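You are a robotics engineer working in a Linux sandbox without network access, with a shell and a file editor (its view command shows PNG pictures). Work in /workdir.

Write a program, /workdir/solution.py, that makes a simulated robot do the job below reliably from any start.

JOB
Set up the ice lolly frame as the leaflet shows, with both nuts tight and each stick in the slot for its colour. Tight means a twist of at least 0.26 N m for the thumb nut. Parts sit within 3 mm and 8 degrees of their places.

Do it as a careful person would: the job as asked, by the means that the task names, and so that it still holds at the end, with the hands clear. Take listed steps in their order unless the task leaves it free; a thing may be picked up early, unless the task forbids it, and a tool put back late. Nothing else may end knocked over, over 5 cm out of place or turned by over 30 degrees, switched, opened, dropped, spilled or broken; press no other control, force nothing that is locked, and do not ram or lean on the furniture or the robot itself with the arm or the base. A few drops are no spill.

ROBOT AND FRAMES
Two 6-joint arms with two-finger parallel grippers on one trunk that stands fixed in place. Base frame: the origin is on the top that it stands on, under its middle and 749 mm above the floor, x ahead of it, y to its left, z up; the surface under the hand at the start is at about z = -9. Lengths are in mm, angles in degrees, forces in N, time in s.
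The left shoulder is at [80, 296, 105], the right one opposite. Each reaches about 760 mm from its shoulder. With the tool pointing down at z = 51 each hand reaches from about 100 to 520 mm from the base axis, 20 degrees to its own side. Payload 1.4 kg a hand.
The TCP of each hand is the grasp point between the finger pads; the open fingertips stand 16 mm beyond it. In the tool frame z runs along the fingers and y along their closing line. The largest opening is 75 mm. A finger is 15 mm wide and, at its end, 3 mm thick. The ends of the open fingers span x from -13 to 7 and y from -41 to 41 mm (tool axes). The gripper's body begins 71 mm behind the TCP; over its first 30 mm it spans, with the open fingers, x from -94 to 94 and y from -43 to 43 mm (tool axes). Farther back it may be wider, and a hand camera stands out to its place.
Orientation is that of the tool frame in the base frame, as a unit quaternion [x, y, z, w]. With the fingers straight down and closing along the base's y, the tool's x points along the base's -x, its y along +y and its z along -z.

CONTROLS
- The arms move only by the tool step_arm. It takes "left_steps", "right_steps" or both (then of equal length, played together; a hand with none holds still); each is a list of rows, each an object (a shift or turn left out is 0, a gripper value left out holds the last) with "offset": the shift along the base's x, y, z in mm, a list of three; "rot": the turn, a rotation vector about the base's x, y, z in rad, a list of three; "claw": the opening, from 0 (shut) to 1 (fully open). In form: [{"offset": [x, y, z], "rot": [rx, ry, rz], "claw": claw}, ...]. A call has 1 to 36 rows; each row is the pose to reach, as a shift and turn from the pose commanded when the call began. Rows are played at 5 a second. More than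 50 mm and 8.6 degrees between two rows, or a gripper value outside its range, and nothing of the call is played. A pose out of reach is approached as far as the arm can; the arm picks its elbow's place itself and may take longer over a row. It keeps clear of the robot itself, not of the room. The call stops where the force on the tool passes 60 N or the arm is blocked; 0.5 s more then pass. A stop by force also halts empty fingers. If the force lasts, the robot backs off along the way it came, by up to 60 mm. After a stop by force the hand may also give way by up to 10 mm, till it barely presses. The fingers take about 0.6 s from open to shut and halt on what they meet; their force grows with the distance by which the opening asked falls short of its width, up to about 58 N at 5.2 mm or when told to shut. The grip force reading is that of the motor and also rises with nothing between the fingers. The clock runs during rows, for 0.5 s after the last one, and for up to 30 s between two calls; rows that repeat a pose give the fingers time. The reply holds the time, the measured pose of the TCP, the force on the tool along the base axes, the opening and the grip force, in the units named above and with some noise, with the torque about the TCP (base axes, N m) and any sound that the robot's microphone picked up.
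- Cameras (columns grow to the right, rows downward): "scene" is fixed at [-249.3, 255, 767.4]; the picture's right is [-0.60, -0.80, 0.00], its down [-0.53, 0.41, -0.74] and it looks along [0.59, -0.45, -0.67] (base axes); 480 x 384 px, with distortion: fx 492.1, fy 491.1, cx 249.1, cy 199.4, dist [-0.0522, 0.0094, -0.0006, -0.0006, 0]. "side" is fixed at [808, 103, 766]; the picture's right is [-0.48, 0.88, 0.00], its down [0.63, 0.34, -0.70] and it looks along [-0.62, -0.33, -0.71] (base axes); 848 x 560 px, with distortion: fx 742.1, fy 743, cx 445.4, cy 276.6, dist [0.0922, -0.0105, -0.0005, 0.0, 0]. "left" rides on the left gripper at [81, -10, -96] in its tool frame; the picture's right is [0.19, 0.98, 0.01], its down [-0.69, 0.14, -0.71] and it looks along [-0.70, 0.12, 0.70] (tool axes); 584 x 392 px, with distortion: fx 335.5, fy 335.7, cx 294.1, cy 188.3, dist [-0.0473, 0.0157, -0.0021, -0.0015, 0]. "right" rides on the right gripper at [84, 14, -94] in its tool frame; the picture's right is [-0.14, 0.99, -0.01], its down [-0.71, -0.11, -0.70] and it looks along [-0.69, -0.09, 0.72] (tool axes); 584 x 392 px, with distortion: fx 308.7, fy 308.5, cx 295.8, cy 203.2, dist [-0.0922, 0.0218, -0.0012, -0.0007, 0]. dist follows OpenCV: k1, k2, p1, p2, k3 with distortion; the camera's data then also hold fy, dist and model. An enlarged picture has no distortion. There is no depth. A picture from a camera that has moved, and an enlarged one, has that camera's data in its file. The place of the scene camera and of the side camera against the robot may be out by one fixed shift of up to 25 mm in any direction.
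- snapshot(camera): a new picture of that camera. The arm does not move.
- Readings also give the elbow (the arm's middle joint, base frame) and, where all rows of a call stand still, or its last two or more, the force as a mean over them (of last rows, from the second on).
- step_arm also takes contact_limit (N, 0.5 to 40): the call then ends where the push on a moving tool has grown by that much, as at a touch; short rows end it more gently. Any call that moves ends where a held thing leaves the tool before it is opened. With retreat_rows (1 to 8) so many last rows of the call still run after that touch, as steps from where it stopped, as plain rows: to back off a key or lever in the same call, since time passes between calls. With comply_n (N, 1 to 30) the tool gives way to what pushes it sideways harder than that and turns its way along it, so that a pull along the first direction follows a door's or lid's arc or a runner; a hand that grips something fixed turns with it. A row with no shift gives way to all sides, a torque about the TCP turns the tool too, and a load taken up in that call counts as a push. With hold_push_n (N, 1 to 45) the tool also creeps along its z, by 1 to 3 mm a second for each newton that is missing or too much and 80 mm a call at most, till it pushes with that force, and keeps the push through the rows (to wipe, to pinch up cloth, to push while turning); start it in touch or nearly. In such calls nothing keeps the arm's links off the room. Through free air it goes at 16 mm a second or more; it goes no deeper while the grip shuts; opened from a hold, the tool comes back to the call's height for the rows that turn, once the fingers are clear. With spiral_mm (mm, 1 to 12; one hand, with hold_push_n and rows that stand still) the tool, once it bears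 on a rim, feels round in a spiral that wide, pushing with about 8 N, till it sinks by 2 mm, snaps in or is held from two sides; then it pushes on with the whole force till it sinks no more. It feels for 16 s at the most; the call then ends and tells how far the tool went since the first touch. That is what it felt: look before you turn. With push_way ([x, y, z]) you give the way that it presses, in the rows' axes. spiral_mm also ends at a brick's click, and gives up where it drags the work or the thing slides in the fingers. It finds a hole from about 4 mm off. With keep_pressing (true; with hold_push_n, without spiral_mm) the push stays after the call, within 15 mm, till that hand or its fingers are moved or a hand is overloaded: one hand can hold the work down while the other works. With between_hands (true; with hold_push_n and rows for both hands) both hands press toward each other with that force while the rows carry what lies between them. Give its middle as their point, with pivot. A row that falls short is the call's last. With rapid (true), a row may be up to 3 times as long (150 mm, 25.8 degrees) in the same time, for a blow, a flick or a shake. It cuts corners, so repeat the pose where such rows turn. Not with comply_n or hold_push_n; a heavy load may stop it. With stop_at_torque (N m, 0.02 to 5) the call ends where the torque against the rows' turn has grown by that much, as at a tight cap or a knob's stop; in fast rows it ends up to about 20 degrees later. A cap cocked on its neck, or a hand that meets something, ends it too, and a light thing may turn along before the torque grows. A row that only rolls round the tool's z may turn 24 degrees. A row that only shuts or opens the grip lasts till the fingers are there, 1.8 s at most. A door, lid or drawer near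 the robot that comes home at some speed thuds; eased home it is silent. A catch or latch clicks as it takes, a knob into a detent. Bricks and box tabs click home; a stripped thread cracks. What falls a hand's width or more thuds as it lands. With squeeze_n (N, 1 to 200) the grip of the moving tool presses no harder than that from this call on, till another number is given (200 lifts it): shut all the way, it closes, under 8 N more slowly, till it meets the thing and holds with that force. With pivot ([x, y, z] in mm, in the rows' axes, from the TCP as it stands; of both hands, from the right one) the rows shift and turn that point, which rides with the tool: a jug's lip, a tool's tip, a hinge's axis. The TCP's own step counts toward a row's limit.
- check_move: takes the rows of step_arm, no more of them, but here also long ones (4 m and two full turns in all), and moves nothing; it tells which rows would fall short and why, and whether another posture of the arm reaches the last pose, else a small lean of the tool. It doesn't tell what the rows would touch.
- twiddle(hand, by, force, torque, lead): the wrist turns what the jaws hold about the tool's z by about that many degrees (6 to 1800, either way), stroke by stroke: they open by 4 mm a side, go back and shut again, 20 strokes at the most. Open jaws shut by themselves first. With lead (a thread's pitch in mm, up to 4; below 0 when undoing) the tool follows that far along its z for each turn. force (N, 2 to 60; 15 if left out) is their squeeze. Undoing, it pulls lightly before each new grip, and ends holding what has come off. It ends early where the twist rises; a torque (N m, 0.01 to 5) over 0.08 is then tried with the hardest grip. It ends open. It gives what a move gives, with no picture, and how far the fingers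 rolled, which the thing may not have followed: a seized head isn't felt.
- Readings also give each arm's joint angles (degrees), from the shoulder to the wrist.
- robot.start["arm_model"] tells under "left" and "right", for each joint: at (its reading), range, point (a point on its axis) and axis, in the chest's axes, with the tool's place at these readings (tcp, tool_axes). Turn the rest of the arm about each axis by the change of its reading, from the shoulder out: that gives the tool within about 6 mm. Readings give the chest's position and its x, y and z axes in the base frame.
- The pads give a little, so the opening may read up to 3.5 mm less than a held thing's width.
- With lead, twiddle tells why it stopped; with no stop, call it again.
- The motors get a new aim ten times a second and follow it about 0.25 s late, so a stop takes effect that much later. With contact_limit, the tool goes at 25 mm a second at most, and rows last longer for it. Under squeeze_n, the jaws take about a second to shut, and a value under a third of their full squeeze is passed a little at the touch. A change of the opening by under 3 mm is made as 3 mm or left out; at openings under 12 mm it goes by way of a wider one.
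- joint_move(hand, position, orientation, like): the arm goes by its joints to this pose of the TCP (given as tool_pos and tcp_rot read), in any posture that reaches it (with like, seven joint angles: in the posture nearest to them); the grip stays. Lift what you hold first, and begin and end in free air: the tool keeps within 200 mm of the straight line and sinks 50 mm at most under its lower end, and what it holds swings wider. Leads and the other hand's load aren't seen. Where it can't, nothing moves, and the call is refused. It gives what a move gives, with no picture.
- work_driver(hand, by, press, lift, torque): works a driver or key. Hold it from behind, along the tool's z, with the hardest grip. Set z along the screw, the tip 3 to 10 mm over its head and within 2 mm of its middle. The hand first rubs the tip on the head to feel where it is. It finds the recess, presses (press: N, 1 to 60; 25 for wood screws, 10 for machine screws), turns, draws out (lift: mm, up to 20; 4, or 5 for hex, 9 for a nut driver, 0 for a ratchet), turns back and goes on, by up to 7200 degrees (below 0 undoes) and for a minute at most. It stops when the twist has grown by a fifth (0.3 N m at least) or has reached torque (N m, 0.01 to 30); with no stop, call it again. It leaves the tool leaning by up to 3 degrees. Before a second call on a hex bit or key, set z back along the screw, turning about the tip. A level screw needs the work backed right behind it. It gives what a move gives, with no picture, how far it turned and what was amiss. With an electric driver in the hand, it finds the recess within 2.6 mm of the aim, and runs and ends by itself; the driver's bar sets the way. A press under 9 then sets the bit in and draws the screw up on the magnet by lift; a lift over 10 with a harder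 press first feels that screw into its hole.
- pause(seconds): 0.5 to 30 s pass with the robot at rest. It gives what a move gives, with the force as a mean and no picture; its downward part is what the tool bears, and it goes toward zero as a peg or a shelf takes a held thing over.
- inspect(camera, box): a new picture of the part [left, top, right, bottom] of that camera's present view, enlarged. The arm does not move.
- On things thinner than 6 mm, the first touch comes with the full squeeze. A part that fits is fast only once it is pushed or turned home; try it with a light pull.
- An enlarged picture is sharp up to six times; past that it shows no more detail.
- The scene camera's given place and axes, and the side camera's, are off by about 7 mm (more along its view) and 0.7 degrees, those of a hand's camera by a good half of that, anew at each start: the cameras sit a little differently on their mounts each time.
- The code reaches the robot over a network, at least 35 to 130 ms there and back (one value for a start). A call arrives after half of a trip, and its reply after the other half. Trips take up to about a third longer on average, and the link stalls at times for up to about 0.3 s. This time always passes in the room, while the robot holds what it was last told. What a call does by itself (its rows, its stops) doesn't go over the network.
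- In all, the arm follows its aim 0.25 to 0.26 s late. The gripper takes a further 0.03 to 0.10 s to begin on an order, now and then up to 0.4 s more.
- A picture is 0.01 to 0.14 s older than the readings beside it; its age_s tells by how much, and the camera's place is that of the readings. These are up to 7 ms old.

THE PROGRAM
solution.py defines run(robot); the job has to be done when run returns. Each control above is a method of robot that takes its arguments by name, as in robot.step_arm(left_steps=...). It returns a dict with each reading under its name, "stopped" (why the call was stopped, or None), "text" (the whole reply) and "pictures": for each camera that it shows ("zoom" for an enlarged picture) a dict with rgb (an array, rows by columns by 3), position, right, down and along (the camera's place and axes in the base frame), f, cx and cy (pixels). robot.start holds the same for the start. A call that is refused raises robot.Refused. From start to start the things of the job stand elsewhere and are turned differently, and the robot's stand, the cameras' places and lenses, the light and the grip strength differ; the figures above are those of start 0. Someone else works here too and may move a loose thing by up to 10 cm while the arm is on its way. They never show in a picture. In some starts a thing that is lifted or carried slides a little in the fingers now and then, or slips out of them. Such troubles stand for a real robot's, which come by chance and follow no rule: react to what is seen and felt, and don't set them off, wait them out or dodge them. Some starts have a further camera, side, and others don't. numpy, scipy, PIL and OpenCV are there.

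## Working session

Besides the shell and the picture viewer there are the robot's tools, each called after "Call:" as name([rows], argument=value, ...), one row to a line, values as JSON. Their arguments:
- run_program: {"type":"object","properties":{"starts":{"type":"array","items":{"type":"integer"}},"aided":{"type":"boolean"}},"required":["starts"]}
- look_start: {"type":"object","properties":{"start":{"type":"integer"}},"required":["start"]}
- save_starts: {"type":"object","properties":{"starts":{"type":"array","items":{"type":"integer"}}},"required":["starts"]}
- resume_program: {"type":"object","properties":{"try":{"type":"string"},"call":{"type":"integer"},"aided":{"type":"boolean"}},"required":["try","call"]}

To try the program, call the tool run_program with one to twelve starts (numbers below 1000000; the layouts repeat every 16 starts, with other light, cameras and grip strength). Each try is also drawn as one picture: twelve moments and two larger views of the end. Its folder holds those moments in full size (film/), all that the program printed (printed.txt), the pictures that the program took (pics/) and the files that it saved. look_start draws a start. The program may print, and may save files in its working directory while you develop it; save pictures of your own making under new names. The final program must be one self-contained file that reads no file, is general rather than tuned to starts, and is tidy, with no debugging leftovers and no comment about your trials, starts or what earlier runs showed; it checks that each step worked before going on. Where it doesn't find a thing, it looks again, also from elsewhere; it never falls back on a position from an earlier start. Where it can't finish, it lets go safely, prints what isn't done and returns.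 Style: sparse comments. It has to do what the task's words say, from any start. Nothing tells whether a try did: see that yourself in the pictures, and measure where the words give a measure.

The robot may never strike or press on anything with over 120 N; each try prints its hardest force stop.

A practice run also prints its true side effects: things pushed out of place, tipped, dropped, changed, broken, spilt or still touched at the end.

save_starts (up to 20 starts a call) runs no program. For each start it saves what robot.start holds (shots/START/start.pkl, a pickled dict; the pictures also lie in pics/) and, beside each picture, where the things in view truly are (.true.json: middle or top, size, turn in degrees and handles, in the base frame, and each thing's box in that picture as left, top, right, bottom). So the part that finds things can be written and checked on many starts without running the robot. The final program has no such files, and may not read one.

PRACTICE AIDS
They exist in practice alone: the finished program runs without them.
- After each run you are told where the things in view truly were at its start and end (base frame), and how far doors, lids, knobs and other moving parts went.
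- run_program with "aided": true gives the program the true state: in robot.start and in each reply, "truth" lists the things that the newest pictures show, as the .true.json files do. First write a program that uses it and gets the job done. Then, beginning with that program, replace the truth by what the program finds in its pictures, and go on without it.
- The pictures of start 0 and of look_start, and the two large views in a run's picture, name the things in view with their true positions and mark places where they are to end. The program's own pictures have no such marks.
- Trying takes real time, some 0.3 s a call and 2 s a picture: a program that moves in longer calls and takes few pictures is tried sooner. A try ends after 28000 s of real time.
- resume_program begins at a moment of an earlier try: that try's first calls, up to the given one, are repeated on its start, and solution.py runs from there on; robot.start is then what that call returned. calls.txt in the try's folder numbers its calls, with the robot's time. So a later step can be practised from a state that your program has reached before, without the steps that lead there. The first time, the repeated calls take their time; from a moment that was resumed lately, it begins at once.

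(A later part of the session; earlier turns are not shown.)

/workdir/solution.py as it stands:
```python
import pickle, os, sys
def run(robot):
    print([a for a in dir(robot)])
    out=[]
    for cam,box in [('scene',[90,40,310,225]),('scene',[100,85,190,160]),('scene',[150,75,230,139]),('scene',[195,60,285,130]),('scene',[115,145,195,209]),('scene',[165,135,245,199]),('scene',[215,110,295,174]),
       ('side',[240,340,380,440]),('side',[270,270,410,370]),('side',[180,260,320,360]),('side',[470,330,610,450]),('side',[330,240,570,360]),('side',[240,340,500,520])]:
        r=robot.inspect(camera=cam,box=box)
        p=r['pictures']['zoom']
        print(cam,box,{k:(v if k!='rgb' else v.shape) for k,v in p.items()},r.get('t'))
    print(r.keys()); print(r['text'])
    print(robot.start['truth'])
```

```bash
cd /workdir; ls runs/002_start0 runs/002_start0/*/; cut -c1-900 runs/002_start0/printed.txt | head -2; cat runs/002_start0/calls.txt | head -5
```

```text
runs/002_start0:
calls.txt
film
film.png
pics
printed.txt
solution.py

runs/002_start0/film/:
00_0s.png
01_0s.png
02_0s.png
03_0s.png
04_0s.png
05_0s.png
06_1s.png
07_1s.png
08_1s.png
09_1s.png
10_1s.png
11_1s.png

runs/002_start0/pics/:
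000_left.json
000_left.png
000_right.json
000_right.png
000_scene.json
000_scene.png
000_side.json
000_side.png
001_zoom.json
001_zoom.png
002_zoom.json
002_zoom.png
003_zoom.json
003_zoom.png
004_zoom.json
004_zoom.png
005_zoom.json
005_zoom.png
006_zoom.json
006_zoom.png
007_zoom.json
007_zoom.png
008_zoom.json
008_zoom.png
009_zoom.json
009_zoom.png
010_zoom.json
010_zoom.png
011_zoom.json
011_zoom.png
012_zoom.json
012_zoom.png
013_zoom.json
013_zoom.png
['Refused', '__class__', '__copy__', '__deepcopy__', '__delattr__', '__dict__', '__dir__', '__doc__', '__eq__', '__firstlineno__', '__format__', '__ge__', '__getattr__', '__getattribute__', '__getstate__', '__gt__', '__hash__', '__init__', '__init_subclass__', '__le__', '__lt__', '__module__', '__ne__', '__new__', '__reduce__', '__reduce_ex__', '__repr__', '__setattr__', '__sizeof__', '__static_attributes__', '__str__', '__subclasshook__', '__weakref__', '_answer', '_n', 'start']
scene [90, 40, 310, 225] {'position': array([-249.3,  255. ,  767.4]), 'right': array([-0.6044, -0.7967,  0.    ]), 'down': array([-0.5349,  0.4058, -0.7411]), 'along': array([ 0.5904, -0.4479, -0.6714]), 'f': 1009.9, 'cx': 341.8, 'cy': 330.9, 'age_s': 0.075, 'rgb': (384, 480, 3)} None
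1 0.1 s inspect
2 0.2 s inspect
3 0.3 s inspect
4 0.4 s inspect
5 0.5 s inspect
```

```bash
cd /workdir; mkdir -p tools; cat > tools/mont.py <<'E'
import sys, numpy as np
from PIL import Image
def mont(files,out,cols,w=None):
    ims=[Image.open(f).convert('RGB') if isinstance(f,str) else Image.fromarray(f) for f in files]
    if w: ims=[i.resize((w,int(i.height*w/i.width)),Image.LANCZOS) for i in ims]
    W=max(i.width for i in ims);H=max(i.height for i in ims)
    rows=(len(ims)+cols-1)//cols
    m=Image.new('RGB',(W*cols,H*rows))
    for k,i in enumerate(ims): m.paste(i,(k%cols*W,k//cols*H))
    m.save(out)
if __name__=='__main__':
    mont(sys.argv[4:],sys.argv[1],int(sys.argv[2]),int(sys.argv[3]) or None)
E
P=runs/002_start0/pics; python3 tools/mont.py /tmp/a.png 3 0 $P/00[2-7]_zoom.png;  python3 tools/mont.py /tmp/b.png 2 0 $P/00[89]_zoom.png $P/01[0-3]_zoom.png
```

```text
(no output)
```

View /tmp/a.png

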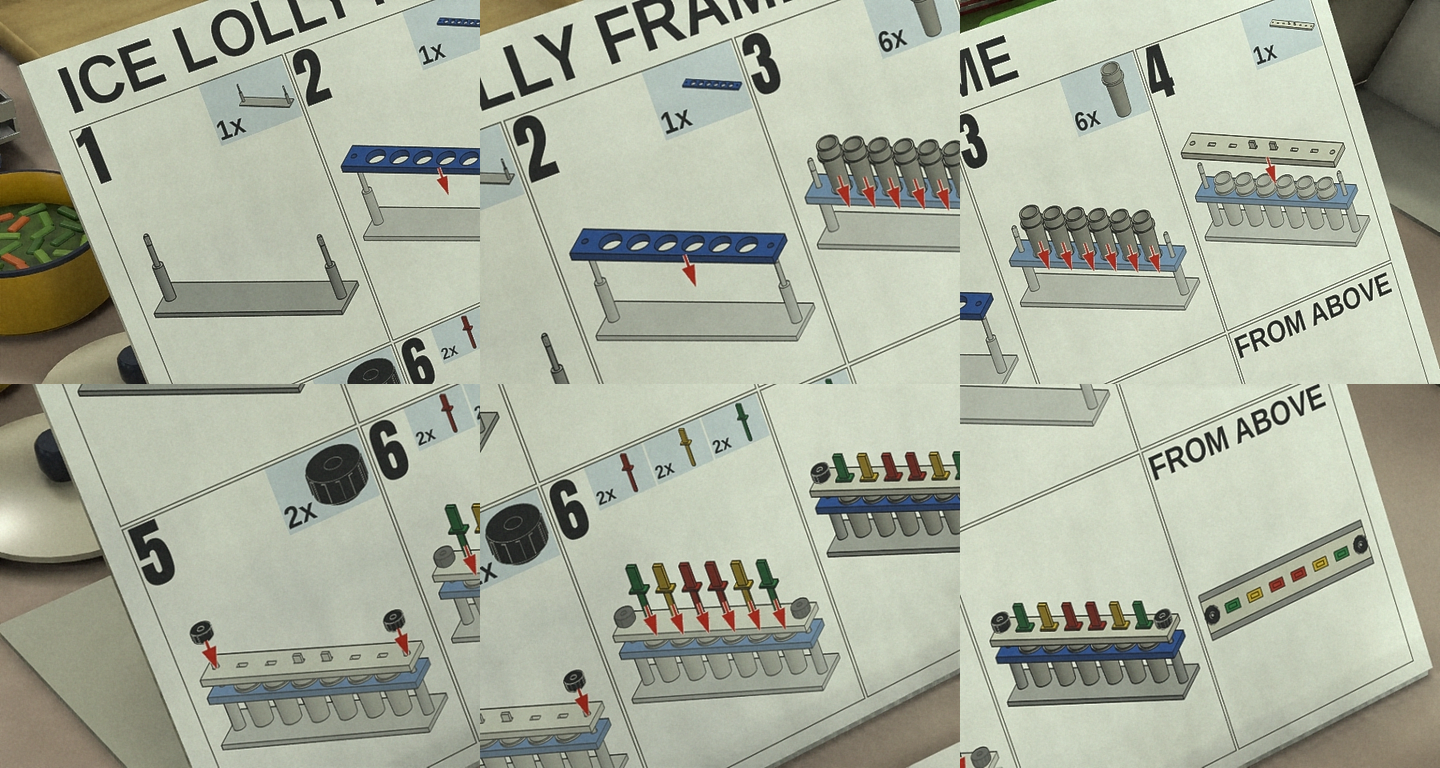

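View /tmp/b.png

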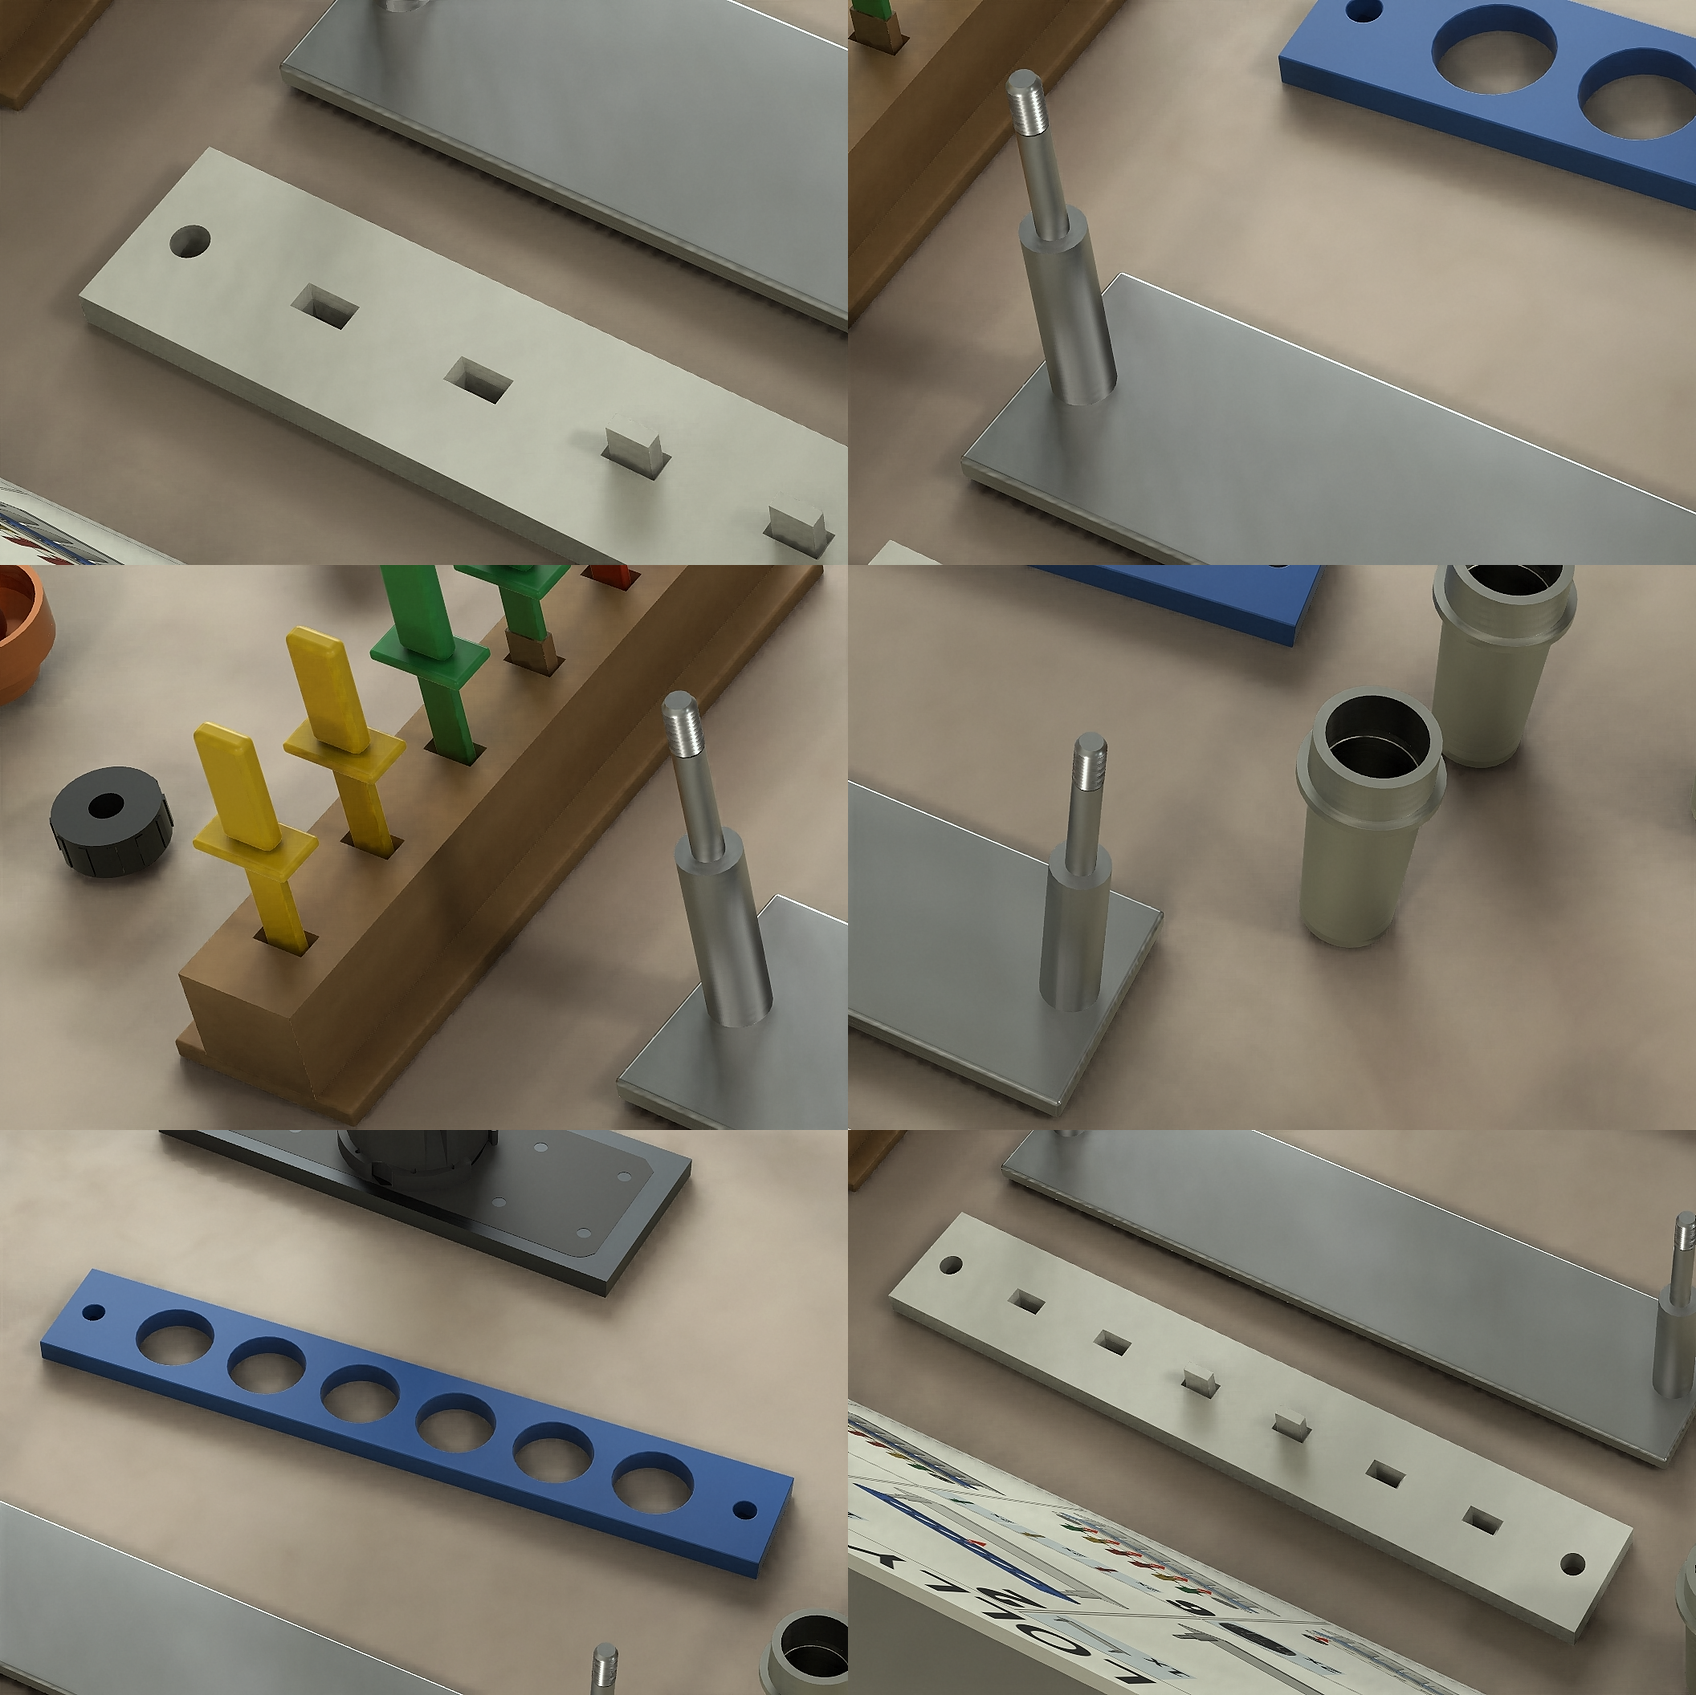

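Call:
save_starts(starts=[16,17,18,19,20,21,22,23,24,25,26,27,28,29,30,31,32,35,36,43])

```text
shots/16: start.pkl, pics/000_scene.true.json, pics/000_right.true.json, pics/000_left.true.json, pics/000_side.true.json
shots/17: start.pkl, pics/000_scene.true.json, pics/000_right.true.json, pics/000_left.true.json, pics/000_side.true.json
shots/18: start.pkl, pics/000_scene.true.json, pics/000_right.true.json, pics/000_left.true.json, pics/000_side.true.json
shots/19: start.pkl, pics/000_scene.true.json, pics/000_right.true.json, pics/000_left.true.json, pics/000_side.true.json
shots/20: start.pkl, pics/000_scene.true.json, pics/000_right.true.json, pics/000_left.true.json, pics/000_side.true.json
shots/21: start.pkl, pics/000_scene.true.json, pics/000_right.true.json, pics/000_left.true.json, pics/000_side.true.json
shots/22: start.pkl, pics/000_scene.true.json, pics/000_right.true.json, pics/000_left.true.json, pics/000_side.true.json
shots/23: start.pkl, pics/000_scene.true.json, pics/000_right.true.json, pics/000_left.true.json, pics/000_side.true.json
shots/24: start.pkl, pics/000_scene.true.json, pics/000_right.true.json, pics/000_left.true.json, pics/000_side.true.json
shots/25: start.pkl, pics/000_scene.true.json, pics/000_right.true.json, pics/000_left.true.json, pics/000_side.true.json
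shots/26: start.pkl, pics/000_scene.true.json, pics/000_right.true.json, pics/000_left.true.json, pics/000_side.true.json
shots/27: start.pkl, pics/000_scene.true.json, pics/000_right.true.json, pics/000_left.true.json, pics/000_side.true.json
shots/28: start.pkl, pics/000_scene.true.json, pics/000_right.true.json, pics/000_left.true.json, pics/000_side.true.json
shots/29: start.pkl, pics/000_scene.true.json, pics/000_right.true.json, pics/000_left.true.json, pics/000_side.true.json
shots/30: start.pkl, pics/000_scene.true.json, pics/000_right.true.json, pics/000_left.true.json, pics/000_side.true.json
shots/31: start.pkl, pics/000_scene.true.json, pics/000_right.true.json, pics/000_left.true.json, pics/000_side.true.json
shots/32: start.pkl, pics/000_scene.true.json, pics/000_right.true.json, pics/000_left.true.json, pics/000_side.true.json
shots/35: start.pkl, pics/000_scene.true.json, pics/000_right.true.json, pics/000_left.true.json, pics/000_side.true.json
shots/36: start.pkl, pics/000_scene.true.json, pics/000_right.true.json, pics/000_left.true.json, pics/000_side.true.json
shots/43: start.pkl, pics/000_scene.true.json, pics/000_right.true.json, pics/000_left.true.json, pics/000_side.true.json
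```

```bash
cd /workdir; cat > tools/lay.py <<'E'
import pickle, numpy as np, json, os, glob
def things(i):
    th={}
    for f in glob.glob(f'/workdir/shots/{i}/pics/000_*.true.json'):
        for t in json.load(open(f))['things']:
            th[(t['name'],tuple(t['centre']))]=t
    return list(th.values())
if __name__=='__main__':
  for i in sorted(map(int,os.listdir('shots')),key=lambda i:(i%16,i)):
    s=pickle.load(open(f'shots/{i}/start.pkl','rb'))
    th=things(i)
    g=lambda n:[t for t in th if n in t['name']]
    st=g('stand')[0]
    f=lambda t:'%d,%d,%d'%(t['centre'][0],t['centre'][1],t['yaw'])
    a=np.radians(st['yaw']+90);R=np.array([[np.cos(a),np.sin(a)],[-np.sin(a),np.cos(a)]])
    rel=lambda t:'%d,%d'%tuple(R@(np.array(t['centre'][:2])-st['centre'][:2]))
    sk=sorted(g('stick'),key=lambda t:t['centre'][0])
    print(i,'S' if 'side' in s['pictures'] else '-',np.round(s['pictures']['scene']['position']).astype(int),'L%d'%st['size'][0],'z%d'%st['foot_top_z'][0],'st',f(st),'rk',rel(g('rack')[0]),'cv',rel(g('cover')[0]),''.join(t['name'][0] for t in sk),rel(sk[0]),'nut',[rel(t) for t in g('nut')],'tilt',max(t['tilt'] for t in th))
E
python3 tools/lay.py
```

```text
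0 S [-249  255  767] L302 z-9 st 349,-218,-89 rk -146,-6 cv 85,1 rrggyy -116,-232 nut ['23,-305'] tilt 0
16 S [-193  436  630] L302 z-9 st 349,-218,-89 rk -146,-6 cv 85,1 rrggyy -116,-232 nut ['23,-305'] tilt 0
32 S [-202  424  638] L302 z-9 st 349,-218,-89 rk -146,-6 cv 85,1 rrggyy -116,-232 nut ['23,-305'] tilt 0
1 S [-457  440  993] L302 z-5 st 336,-172,-87 rk -137,2 cv 102,-2 rrggyy -95,-234 nut ['-243,-282'] tilt 1
17 S [-284  389  615] L302 z-5 st 336,-172,-87 rk -137,2 cv 102,-2 rrggyy -95,-234 nut ['-243,-282'] tilt 1
2 S [-243  306  721] L324 z0 st 353,-184,-85 rk -137,7 cv 93,42 rrggyy -120,-222 nut ['-160,-292'] tilt 1
18 S [-172  453  614] L324 z0 st 353,-184,-85 rk -137,7 cv 93,42 rrggyy -120,-222 nut ['-160,-292'] tilt 1
3 S [-328 -466 1125] L297 z-7 st 353,108,-106 rk -133,7 cv 91,18 rrggyy -106,-206 nut ['-198,-247'] tilt 0
19 S [ -97 -334  876] L297 z-7 st 353,108,-106 rk -133,7 cv 91,18 rrggyy -106,-206 nut ['-198,-247'] tilt 0
35 S [-338 -381  654] L297 z-7 st 353,108,-106 rk -133,7 cv 91,18 rrggyy -106,-206 nut ['-198,-247'] tilt 0
4 S [-440 -544 1220] L301 z-2 st 286,-254,-101 rk -103,-12 cv 85,-13 rrggyy -125,-215 nut ['-198,-304'] tilt 1
20 S [-565 -841  927] L301 z-2 st 286,-254,-101 rk -103,-12 cv 85,-13 rrggyy -125,-215 nut ['-198,-304'] tilt 1
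36 S [-170 -792  708] L301 z-2 st 286,-254,-101 rk -103,-12 cv 85,-13 rrggyy -125,-215 nut ['-198,-304'] tilt 1
5 S [-258  406  741] L315 z-7 st 307,-234,-93 rk -109,0 cv 110,51 rrggyy -73,-214 nut ['-57,-334'] tilt 1
21 S [-34 362 905] L315 z-7 st 307,-234,-93 rk -109,0 cv 110,51 rrggyy -73,-214 nut ['-57,-334'] tilt 1
6 S [-97 288 890] L318 z-6 st 315,-207,-87 rk -105,9 cv 85,-8 rrggyy -147,-203 nut ['-213,-267'] tilt 0
22 S [-226  421 1191] L318 z-6 st 315,-207,-87 rk -105,9 cv 85,-8 rrggyy -147,-203 nut ['-213,-267'] tilt 0
7 S [-52 381 734] L331 z-7 st 356,-208,-87 rk -133,-4 cv 96,74 rrggyy -107,-216 nut ['-103,-327'] tilt 0
23 S [-152  161  839] L331 z-7 st 356,-208,-87 rk -133,-4 cv 96,74 rrggyy -107,-216 nut ['-103,-327'] tilt 0
8 S [-50 267 871] L318 z-9 st 318,-206,-89 rk -113,-5 cv 120,44 rrggyy -39,-224 nut ['-79,-305'] tilt 1
24 S [-238  299  734] L318 z-9 st 318,-206,-89 rk -113,-5 cv 120,44 rrggyy -39,-224 nut ['-79,-305'] tilt 1
9 S [-140  437  649] L297 z-6 st 335,-181,-81 rk -88,21 cv 87,8 rrggyy -126,-190 nut ['-206,-186'] tilt 0
25 S [-86 265 844] L297 z-6 st 335,-181,-81 rk -88,21 cv 87,8 rrggyy -126,-190 nut ['-206,-186'] tilt 0
10 S [-261  224  765] L323 z-2 st 331,-194,-87 rk -102,-6 cv 97,3 rrggyy -105,-219 nut ['-108,-309'] tilt 0
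26 S [-125  281  821] L323 z-2 st 331,-194,-87 rk -102,-6 cv 97,3 rrggyy -105,-219 nut ['-108,-309'] tilt 0
11 S [ 812 -328  763] L291 z-9 st 329,-212,-92 rk -140,-5 cv 93,-7 rrggyy -250,-234 nut ['-153,-308'] tilt 1
27 S [1239 -102 1432] L291 z-9 st 329,-212,-92 rk -140,-5 cv 93,-7 rrggyy -250,-234 nut ['-153,-308'] tilt 1
43 S [1047 -346 1030] L291 z-9 st 329,-212,-92 rk -140,-5 cv 93,-7 rrggyy -250,-234 nut ['-153,-308'] tilt 1
12 S [ -886 -1068  1021] L336 z-1 st 289,-250,-98 rk -85,-4 cv 104,3 rrggyy -151,-222 nut ['-114,-315'] tilt 0
28 S [ -648 -1087  1240] L336 z-1 st 289,-250,-98 rk -85,-4 cv 104,3 rrggyy -151,-222 nut ['-114,-315'] tilt 0
13 S [-493  612  912] L330 z-7 st 290,-187,-91 rk -95,0 cv 100,2 rrggyy -114,-213 nut ['-136,-289'] tilt 0
29 S [-94 390 833] L330 z-7 st 290,-187,-91 rk -95,0 cv 100,2 rrggyy -114,-213 nut ['-136,-289'] tilt 0
14 S [-260  456  668] L320 z-4 st 315,-221,-91 rk -93,-14 cv 97,27 rrggyy -95,-222 nut ['-190,-220'] tilt 1
30 S [-179  337  843] L320 z-4 st 315,-221,-91 rk -93,-14 cv 97,27 rrggyy -95,-222 nut ['-190,-220'] tilt 1
15 S [-196 -311  815] L334 z-8 st 321,146,-97 rk -120,-3 cv 104,2 rrggyy -98,-216 nut ['-139,-281'] tilt 1
31 S [-276 -318  751] L334 z-8 st 321,146,-97 rk -120,-3 cv 104,2 rrggyy -98,-216 nut ['-139,-281'] tilt 1
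```

```bash
cd /workdir; mkdir -p src exp; cat > exp/base.py <<'E'
import pickle, time
import numpy as np
from scipy.spatial.transform import Rotation as Rot
np.set_printoptions(precision=2, suppress=True, linewidth=200)
JI=[0,1,3,4,5,6]
def rotv(v):
    return Rot.from_rotvec(v).as_matrix()
def logr(R): return Rot.from_matrix(R).as_rotvec()
def T_(R,p):
    T=np.eye(4);T[:3,:3]=R;T[:3,3]=p;return T
class Kin:
    def __init__(s,start,side):
        m=start['arm_model'][side]
        s.q0=np.radians(m['at'])[JI]; s.lim=np.radians(m['range'])[JI]
        c=np.array(start['chest position'],float)
        s.pt=np.array(m['point'])[JI]+c; a=np.array(m['axis'])[JI]; s.ax=a/np.linalg.norm(a,axis=1)[:,None]
        u,_,v=np.linalg.svd(np.array(m['tool_axes']).T)
        s.T0=T_(u@v,np.array(m['tcp'])+c)
    def fk(s,q,full=False):
        T=np.eye(4);ax=[];pt=[]
        for i in range(6):
            ax.append(T[:3,:3]@s.ax[i]);pt.append(T[:3,:3]@s.pt[i]+T[:3,3])
            R=rotv(s.ax[i]*(q[i]-s.q0[i])); T=T@T_(R,s.pt[i]-R@s.pt[i])
        T=T@s.T0
        return (T,np.array(ax),np.array(pt)) if full else T
    def ik(s,T,q=None):
        q=s.q0.copy() if q is None else np.array(q,float)
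        for _ in range(60):
            C,ax,pt=s.fk(q,True)
            e=np.r_[(T[:3,3]-C[:3,3])/300,logr(T[:3,:3]@C[:3,:3].T)]
            if np.linalg.norm(e)<1e-7:break
            J=np.vstack([np.cross(ax,C[:3,3]-pt).T/300,ax.T])
            d=np.linalg.solve(J.T@J+1e-5*np.eye(6),J.T@e)
            q+=d*min(1,0.4/np.abs(d).max())
        return q
DOWN=np.diag([-1.,1,-1])
def pose(p,yaw=0,pitch=0,roll=0):
    return T_(rotv([0,0,np.radians(yaw)])@rotv([np.radians(roll),0,0])@rotv([0,-np.radians(pitch),0])@DOWN,p)
class Log:
    def __init__(s,robot): s.r=robot; s.L=[]; s.start=robot.start; s.Refused=robot.Refused
    def __getattr__(s,n):
        def f(**k):
            t=time.time(); r=getattr(s.r,n)(**k); s.L.append((n,k,r,time.time()-t)); return r
        return f
    def save(s,extra=None): pickle.dump(dict(start=s.start,log=s.L,extra=extra),open('log.pkl','wb'))
class Arm:
    def __init__(s,robot,side):
        s.r=robot;s.side=side;s.k=Kin(robot.start,side);s.read(robot.start);s.cmd=s.T.copy()
    def read(s,r):
        s.q=np.radians(r[s.side+'_joint angles'])[JI]
        s.T=T_(Rot.from_quat(r[s.side+'_tcp_rot']).as_matrix(),r[s.side+'_tool_pos']); s.last=r
    def rows(s,Ts,claw=None,**k):
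        rows=[dict(offset=(T[:3,3]-s.cmd[:3,3]).tolist(),rot=logr(T[:3,:3]@s.cmd[:3,:3].T).tolist()) for T in Ts]
        if claw is not None:
            for w in rows:w['claw']=claw
        r=s.r.step_arm(**{s.side+'_steps':rows},**k); s.cmd=Ts[-1].copy(); s.read(r); return r
    def line(s,T,step=30,hold=0,**k):
        d=T[:3,3]-s.cmd[:3,3];w=logr(T[:3,:3]@s.cmd[:3,:3].T)
        n=int(max(np.linalg.norm(d)/step,np.degrees(np.linalg.norm(w))/7))+1
        Ts=[T_(rotv(w*i/n)@s.cmd[:3,:3],s.cmd[:3,3]+d*i/n) for i in range(1,n+1)]+[T]*hold
        return s.rows(Ts,**k)
E
cat > exp/e1.py <<'E'
def run(robot):
    robot=Log(robot); a=Arm(robot,'right'); X=[]
    r=a.rows([a.cmd]); print(r['text']); print(list(r), list(r['pictures']), robot.L[-1][3])
    r=a.line(pose([200,-540,200],0,25)); print(r['text'])
    r=a.line(pose([300,-250,200],0,25)); print(r['text'])
    print(robot.check_move(right_steps=[dict(offset=[0,0,300])]))
    qc=a.k.ik(a.cmd,a.q)
    def go(q,hold=0):
        r=a.rows([a.k.fk(q)]*(1+hold)); X.append((q.copy(),a.q.copy(),a.T.copy()))
        print('%.1f'%r['t'],np.degrees(q-qc),np.degrees(a.q-qc),a.T[:3,3]-a.cmd[:3,3],a.k.fk(a.q)[:3,3]-a.T[:3,3],r['right_ft_force'],r['right_ft_torque'],'%.2f'%robot.L[-1][3])
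    for d in [0,0,.3,.6,.9,1.2,1.5,2,2.5,3,3,2.7,2.4,2.1,1.8,1.5,1,.5,0,-.5,-1,-1.1,-1.2,-1.3,-1.4]:
        go(qc+np.radians(d)*np.array([1,-1,-1,-1,1,1]))
    r=robot.pause(seconds=3);print(r['text'])
    r=robot.snapshot(camera='right');print(r['text'],list(r),robot.L[-1][3])
    r=robot.inspect(camera='right',box=[0,0,584,392]);print(r['text'],list(r),robot.L[-1][3],{k:(v if k!='rgb' else v.shape) for k,v in r['pictures']['zoom'].items()})
    robot.save(X)
E
cat exp/base.py exp/e1.py > solution.py
python3 - <<'E'
exec(open('exp/base.py').read())
s=pickle.load(open('shots/0/start.pkl','rb'));k=Kin(s,'right')
for yaw,pitch in [(0,0),(0,10),(0,20),(0,30),(90,0),(90,20),(90,-20),(90,35)]:
    out=[]
    for r in range(150,560,50):
        zm=None;q=np.radians([0,20,70,70,90,0])
        for z in range(0,400,5):
            T=pose([60+r,-300,z],yaw,pitch);q=k.ik(T,q)
            if (q>k.lim[:,0]).all() and (q<k.lim[:,1]).all() and np.abs(k.fk(q)-T).max()<.1: zm=z
        out.append((r,zm))
    print(yaw,pitch,out)
E
```

```text
0 0 [(150, 165), (200, 175), (250, 175), (300, 165), (350, 145), (400, 110), (450, 50), (500, None), (550, None)]
0 10 [(150, 195), (200, 210), (250, 215), (300, 210), (350, 195), (400, 170), (450, 125), (500, 45), (550, None)]
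0 20 [(150, 225), (200, 245), (250, 255), (300, 255), (350, 250), (400, 225), (450, 190), (500, 135), (550, 25)]
0 30 [(150, 265), (200, 290), (250, 300), (300, 305), (350, 300), (400, 280), (450, 250), (500, 200), (550, 130)]
90 0 [(150, 155), (200, 170), (250, 175), (300, 175), (350, 165), (400, 140), (450, 100), (500, 35), (550, None)]
90 20 [(150, 135), (200, 155), (250, 165), (300, 165), (350, 155), (400, 135), (450, 95), (500, 30), (550, None)]
90 -20 [(150, 145), (200, 160), (250, 170), (300, 170), (350, 160), (400, 135), (450, 95), (500, 20), (550, None)]
90 35 [(150, 105), (200, 130), (250, 145), (300, 145), (350, 135), (400, 115), (450, 80), (500, 10), (550, None)]
```

Call:
run_program(starts=[0], aided=true)

```text
start 0: the program ran to its end; ended at 29 s after 32 calls; force stops 0; side effects: none; picture: runs/004_start0/film.png
truly, at the start (base frame, mm): mould stand middle [349.0, -218.0, 46.0], turned -89.0 degrees; mould rack middle [203.0, -227.0, -4.0], turned -84.0 degrees; slotted cover middle [434.0, -215.0, -4.0], turned -90.0 degrees; lolly mould middle [214.0, -19.0, 28.0], turned -81.0 degrees; green stick middle [303.0, -448.0, 45.0], turned -87.0 degrees; lolly mould middle [349.0, 108.0, 28.0], turned -114.0 degrees; yellow stick middle [368.0, -445.0, 45.0], turned -87.0 degrees; lolly mould middle [285.0, -28.0, 28.0], turned -116.0 degrees; red stick middle [237.0, -452.0, 45.0], turned -87.0 degrees; lolly mould middle [205.0, 52.0, 28.0], turned -73.0 degrees; red stick middle [270.0, -450.0, 45.0], turned -87.0 degrees; lolly mould middle [444.0, -14.0, 28.0], turned -90.0 degrees; yellow stick middle [401.0, -443.0, 45.0], turned -87.0 degrees; lolly mould middle [394.0, 45.0, 28.0], turned -108.0 degrees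; green stick middle [335.0, -446.0, 45.0], turned -87.0 degrees; thumb nut middle [378.0, -523.0, -1.0], turned -75.0 degrees
truly, at the end (base frame, mm): mould stand middle [349.0, -218.0, 46.0], turned -89.0 degrees; mould rack middle [203.0, -227.0, -4.0], turned -84.0 degrees; slotted cover middle [434.0, -215.0, -4.0], turned -90.0 degrees; lolly mould middle [214.0, -19.0, 28.0], turned -81.0 degrees; green stick middle [303.0, -448.0, 45.0], turned -87.0 degrees; lolly mould middle [349.0, 108.0, 28.0], turned -114.0 degrees; yellow stick middle [368.0, -445.0, 45.0], turned -87.0 degrees; lolly mould middle [285.0, -28.0, 28.0], turned -116.0 degrees; red stick middle [237.0, -452.0, 45.0], turned -87.0 degrees; lolly mould middle [205.0, 52.0, 28.0], turned -73.0 degrees; red stick middle [270.0, -450.0, 45.0], turned -87.0 degrees; lolly mould middle [444.0, -14.0, 28.0], turned -90.0 degrees; yellow stick middle [401.0, -443.0, 45.0], turned -87.0 degrees; lolly mould middle [394.0, 45.0, 28.0], turned -108.0 degrees; green stick middle [335.0, -446.0, 45.0], turned -87.0 degrees; thumb nut middle [378.0, -523.0, -1.0], turned -75.0 degrees
 2.7] [-0.05, 0.01, -0.05] 0.45
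19.5 [ 0.5 -0.5 -0.5 -0.5  0.5  0.5] [ 0.61 -0.74 -0.29 -0.88  0.69  0.84] [ 0.14  0.22 -0.03] [0.44 0.11 0.33] [0.8, 1.4, 2.4] [-0.02, 0.01, -0.04] 0.42
20.3 [0. 0. 0. 0. 0. 0.] [ 0.01 -0.14  0.21 -0.28 -0.11  0.24] [ 0.3  0.4 -0.5] [-0.05  0.22  0.23] [-2.4, 0.8, -1.7] [-0.03, -0.09, -0.06] 0.44
21.1 [-0.5  0.5  0.5  0.5 -0.5 -0.5] [-0.39  0.26  0.61  0.32 -0.41 -0.36] [-0.02  0.46  0.2 ] [ 0.03 -0.13  0.34] [0.1, 0.4, 1.6] [0.07, -0.07, 0.01] 0.42
21.9 [-1.  1.  1.  1. -1. -1.] [-1.09  0.86  1.01  0.82 -1.11 -0.76] [ 0.48 -0.11  0.36] [0.02 0.36 0.26] [1.9, 1.8, 2.4] [0.02, -0.02, -0.05] 0.42
22.7 [-1.1  1.1  1.1  1.1 -1.1 -1.1] [-1.19  0.66  1.51  0.72 -1.11 -0.96] [-0.49 -0.49 -0.46] [0.28 0.2  0.37] [2.0, 0.8, 1.4] [-0.02, 0.03, 0.01] 0.61
23.5 [-1.2  1.2  1.2  1.2 -1.2 -1.2] [-1.19  1.26  1.11  1.22 -1.11 -1.16] [ 0.35 -0.27  0.11] [-0.04  0.15  0.1 ] [-3.1, -1.2, -3.7] [-0.01, -0.08, -0.02] 0.44
24.3 [-1.3  1.3  1.3  1.3 -1.3 -1.3] [-1.19  1.16  1.41  1.22 -1.11 -1.16] [-0.01 -0.25  0.18] [-0.17  0.22 -0.13] [-0.2, 0.0, 1.6] [0.01, 0.04, -0.04] 0.44
25.1 [-1.4  1.4  1.4  1.4 -1.4 -1.4] [-1.49  1.36  1.51  1.22 -1.51 -1.16] [ 0.53 -0.03 -0.16] [-0.18  0.24 -0.11] [-2.6, 1.0, -2.9] [0.0, -0.08, -0.03] 0.41
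t: 28.7
left_tool_pos: [389.0, 219.5, 131.6]
left_tcp_rot: [0.002, 1.0, -0.002, 0.002]
left_ft_force: [0.4, -0.4, -0.2]
left_mean force: [-0.59, 0.28, -0.25]
left_ft_torque: [0.03, 0.0, 0.0]
left_gripper_width: 75.0
left_grasp_force: 0.1
left_joint angles: [12.2, 24.6, 0.0, 73.1, 82.1, 89.9, 12.0]
left_elbow: [186.8, 273.1, 345.0]
right_tool_pos: [293.4, -254.6, 185.8]
right_tcp_rot: [-0.002, 0.984, 0.0, 0.18]
right_ft_force: [-1.4, 0.4, -0.9]
right_mean force: [-1.49, 0.42, -1.48]
right_ft_torque: [0.02, -0.05, -0.03]
right_gripper_width: 75.0
right_grasp_force: 0.0
right_joint angles: [11.9, -15.1, 0.0, 103.6, 71.2, 94.1, 11.0]
right_elbow: [12.0, -310.0, 359.9]
chest position: [-0.0, 0.1, 105.0]
chest axes: [[1.0, 0.0, 0.0], [0.0, 1.0, 0.0], [0.0, 0.0, 1.0]]
taken ['stopped', 'text', 'taken', 'truth', 'pictures'] 0.832500696182251
0.91 times; it has an f, cx and cy of its own ['stopped', 'text', '0.91 times; it has an f, cx and cy of its own', 'truth', 'pictures'] 0.3960113525390625 {'position': array([ 180.6, -242.2,  243.5]), 'right': array([0.12, 0.99, 0.06]), 'down': array([ 0.42, -0.1 ,  0.9 ]), 'along': array([ 0.9 , -0.09, -0.43]), 'f': 279.8, 'cx': 295.1, 'cy': 202.1, 'age_s': 0.027, 'rgb': (391, 584, 3)}
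```

```bash
cd /workdir; cat runs/003*/printed.txt | grep -v '^left_\|^chest' | cut -c1-700; ls runs/003*/ runs/003*/pics | head -30
```

```text
cat: 'runs/003*/printed.txt': No such file or directory
ls: cannot access 'runs/003*/': No such file or directory
ls: cannot access 'runs/003*/pics': No such file or directory
```

```bash
cd /workdir; cat runs/004*/printed.txt | grep -v '^left_\|^chest' | cut -c1-500 | head -48; ls runs/004*/ runs/004*/pics | head -30
```

```text
t: 0.8
right_tool_pos: [158.7, -539.4, 130.9]
right_tcp_rot: [0.001, 1.0, -0.004, -0.002]
right_ft_force: [0.4, -0.3, 0.3]
right_mean force: [-0.33, 0.09, 0.16]
right_ft_torque: [-0.01, -0.02, -0.01]
right_gripper_width: 75.0
right_grasp_force: 0.0
right_joint angles: [-59.0, 1.2, 0.0, 102.1, 76.5, 90.4, -58.9]
right_elbow: [73.0, -322.1, 369.0]
right joints allow a turn about the tool's z of: [190.0, -50.0]
['stopped', 'text', 't', 'left_tool_pos', 'left_tcp_rot', 'left_ft_force', 'left_mean force', 'left_ft_torque', 'left_gripper_width', 'left_grasp_force', 'left_joint angles', 'left_elbow', 'right_tool_pos', 'right_tcp_rot', 'right_ft_force', 'right_mean force', 'right_ft_torque', 'right_gripper_width', 'right_grasp_force', 'right_joint angles', 'right_elbow', "right joints allow a turn about the tool's z of", 'chest position', 'chest axes', 'truth', 'pictures'] [] 0.43962574005126953
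t: 2.2
right_tool_pos: [199.8, -540.0, 200.3]
right_tcp_rot: [0.003, 0.977, -0.001, 0.214]
right_ft_force: [-0.9, 4.0, -4.3]
right_ft_torque: [-0.04, 0.01, -0.05]
right_gripper_width: 75.0
right_grasp_force: 0.1
right_joint angles: [-65.3, -2.5, 0.0, 89.3, 82.2, 67.7, -62.9]
right_elbow: [64.0, -308.1, 369.0]
right joints allow a turn about the tool's z of: [190.0, -50.0]
t: 5.0
right_tool_pos: [299.2, -251.6, 198.8]
right_tcp_rot: [0.0, 0.977, 0.001, 0.213]
right_ft_force: [-0.7, 0.1, -2.2]
right_ft_torque: [0.01, 0.01, 0.07]
right_gripper_width: 75.0
right_grasp_force: 0.1
right_joint angles: [13.0, -16.5, 0.0, 102.3, 70.1, 95.3, 11.8]
right_elbow: [7.0, -312.1, 357.8]
right joints allow a turn about the tool's z of: [110.0, -140.0]
{'stopped': None, 'text': 'right hand would fall short: row 1 (row 1: joint 4 at its end (1 is at the shoulder); short by 222.0 mm and 0.0 degrees; no clear posture reaches the last pose from here)', 'right hand would fall short': 'row 1 (row 1: joint 4 at its end (1 is at the shoulder); short by 222.0 mm and 0.0 degrees; no clear posture reaches the last pose from here)', 'truth': [{'name': 'mould stand', 'centre': [349.0, -218.0, 46.0], 'size': [302.0, 66.0, 111.0], 'yaw': -89.0, 'tilt': 0, 'f
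5.9 [0. 0. 0. 0. 0. 0.] [-0.49 -0.04  0.21  0.12 -0.31 -0.36] [-0.9 -1.6 -1.2] [ 0.01 -0.1   0.1 ] [-0.5, 0.3, -1.3] [-0.02, -0.02, 0.02] 0.59
6.7 [0. 0. 0. 0. 0. 0.] [-0.49 -0.04  0.21  0.12 -0.31 -0.36] [-0.9 -1.6 -1.2] [ 0.01 -0.1   0.1 ] [-1.1, 0.3, -1.7] [0.0, 0.03, -0.01] 0.43
7.5 [ 0.3 -0.3 -0.3 -0.3  0.3  0.3] [ 0.01 -0.24 -0.19 -0.38  0.09 -0.26] [-0.03 -1.2  -0.92] [0.28 0.18 0.16] [-0.9, -0.8, -3.2] [0.02, -0.01, 0.02] 0.43
8.3 [ 0.6 -0.6 -0.6 -0.6  0.6  0.6] [ 0.41 -0.84 -0.19 -0.78  0.39  0.44] [-1.12 -0.61 -1.09] [0.4  0.1  0.03] [-0.3, -0.3, -1.6] [-0.01, -0.02, -0.03] 0.44
9.1 [ 0.9 -0.9 -0.9 -0.9  0.9  0.9] [ 0.51 -0.94 -0.69 -0.88  0.39  0.44] [-0.27 -1.23 -1.1 ] [-0.39  0.5   0.03] [0.7, -0.7, -0.9] [0.01, 0.07, 0.02] 0.46
10.0 [ 1.2 -1.2 -1.2 -1.2  1.2  1.2] [ 1.01 -1.24 -0.99 -1.28  1.09  1.14] [-0.36 -0.55 -0.56] [ 0.19 -0.07 -0.34] [2.6, 1.0, 3.2] [-0.06, 0.07, -0.07] 0.48
10.8 [ 1.5 -1.5 -1.5 -1.5  1.5  1.5] [ 1.21 -1.34 -1.39 -1.48  1.19  1.24] [-0.02 -0.57 -1.36] [ 0.04 -0.01  0.02] [-0.2, -1.3, -1.2] [0.03, 0.06, 0.0] 0.47
11.6 [ 2. -2. -2. -2.  2.  2.] [ 1.71 -2.14 -1.69 -2.18  1.49  1.74] [-0.2  -0.18 -0.86] [-0.14  0.09 -0.12] [1.8, 0.0, 3.8] [0.0, 0.05, -0.04] 0.60
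12.4 [ 2.5 -2.5 -2.5 -2.5  2.5  2.5] [ 2.51 -2.74 -2.29 -2.48  2.39  2.54] [-0.95 -0.09 -0.57] [-0.16  0.19  0.32] [1.8, 0.4, 3.1] [-0.02, 0.08, 0.03] 0.44
13.2 [ 3. -3. -3. -3.  3.  3.] [ 2.71 -2.94 -2.89 -2.78  2.59  2.64] [-1.06 -0.7  -1.21] [ 0.15  0.05 -0.13] [0.7, -1.2, -0.9] [-0.03, 0.05, 0.03] 0.45
13.9 [ 3. -3. -3. -3.  3.  3.] [ 2.71 -2.94 -2.89 -2.78  2.59  2.64] [-1.06 -0.7  -1.21] [ 0.15  0.05 -0.13] [0.2, -1.1, -0.6] [0.01, 0.0, 0.01] 0.43
14.8 [ 2.7 -2.7 -2.7 -2.7  2.7  2.7] [ 2.61 -2.64 -2.89 -2.48  2.49  2.54] [ 0.15 -0.28  0.91] [-0.52  0.27 -0.49] [-1.7, -0.7, -3.2] [0.03, -0.1, -0.03] 0.46
15.6 [ 2.4 -2.4 -2.4 -2.4  2.4  2.4] [ 2.41 -2.74 -2.19 -2.48  2.59  2.54] [-0.89 -0.45  0.18] [ 0.16 -0.17  0.2 ] [0.6, 0.9, 2.0] [-0.02, -0.04, 0.0] 0.48
16.4 [ 2.1 -2.1 -2.1 -2.1  2.1  2.1] [ 2.11 -2.34 -1.79 -2.38  2.29  2.14] [ 0.12 -0.42  0.01] [-0.1  -0.06 -0.31] [-1.0, -0.1, -2.4] [-0.01, -0.05, 0.03] 0.46
17.1 [ 1.8 -1.8 -1.8 -1.8  1.8  1.8] [ 1.61 -2.14 -1.69 -2.08  1.59  2.04] [ 0.38 -0.19  1.1 ] [-0.16  0.2   0.05] [-1.2, -0.1, 0.9] [-0.01, -0.01, -0.02] 0.59
runs/004_start0/:
calls.txt
film
film.png
log.pkl
pics
printed.txt
solution.py

runs/004_start0/pics:
000_left.json
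000_left.png
000_right.json
000_right.png
000_scene.json
000_scene.png
000_side.json
000_side.png
036_right.json
036_right.png
037_zoom.json
037_zoom.png
```

```bash
cd /workdir; cat > exp/e2.py <<'E'
def run(robot):
    robot=Log(robot); X=[]
    tr=robot.start['truth']; st=[t for t in tr if 'stand' in t['name']][0]; c=np.array(st['centre']); c[2]=0
    rng=np.random.default_rng(int(c[0]))
    for side in ['right','left']:
        a=Arm(robot,side); home=a.cmd.copy()
        up=pose(home[:3,3]+[-30,0,60],0,20); a.line(up)
        sg=1 if side=='left' else -1
        park=pose([260,c[1]+sg*330,200],0,20)
        a.line(park)
        p=robot.start['pictures'][side]
        TC=np.linalg.inv(home)@T_(np.array([p['right'],p['down'],p['along']]).T,p['position'])
        P=[]
        while len(P)<36:
            pos=np.array([rng.uniform(170,390),c[1]+sg*rng.uniform(-200,300),rng.uniform(155,250)])
            T=pose(pos,rng.uniform(-110,110),rng.uniform(-20,25),rng.uniform(-25,25))
            C=T@TC; v=C[:3,:3].T@(c-[30,0,0]-C[:3,3])
            if v[2]<50 or abs(v[0]/v[2])>.5 or not -.45<v[1]/v[2]<0.05: continue
            q=a.k.ik(T,np.radians([0,20,70,70,90,0]))
            if not((q>a.k.lim[:,0]+.03).all() and (q<a.k.lim[:,1]-.03).all() and np.abs(a.k.fk(q)-T).max()<.1): continue
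            P.append((q,T))
        P.sort(key=lambda x:x[0][5])
        for q,T in P+[(a.k.ik(park,a.q),park)]:
            q0=a.k.ik(a.cmd,a.q); n=2
            while True:
                Ts=[a.k.fk(q0+(q-q0)*i/n) for i in range(n+1)]
                if all(np.linalg.norm(A[:3,3]-B[:3,3])<30 and np.linalg.norm(logr(A[:3,:3]@B[:3,:3].T))<.13 for A,B in zip(Ts,Ts[1:])):break
                n+=1
            r=a.rows(Ts[1:]+[T])
            if r['stopped']: print(r['stopped']); break
            robot.snapshot(camera=side)
    robot.save(X)
E
cat exp/base.py exp/e2.py > solution.py
```

```text
(no output)
```

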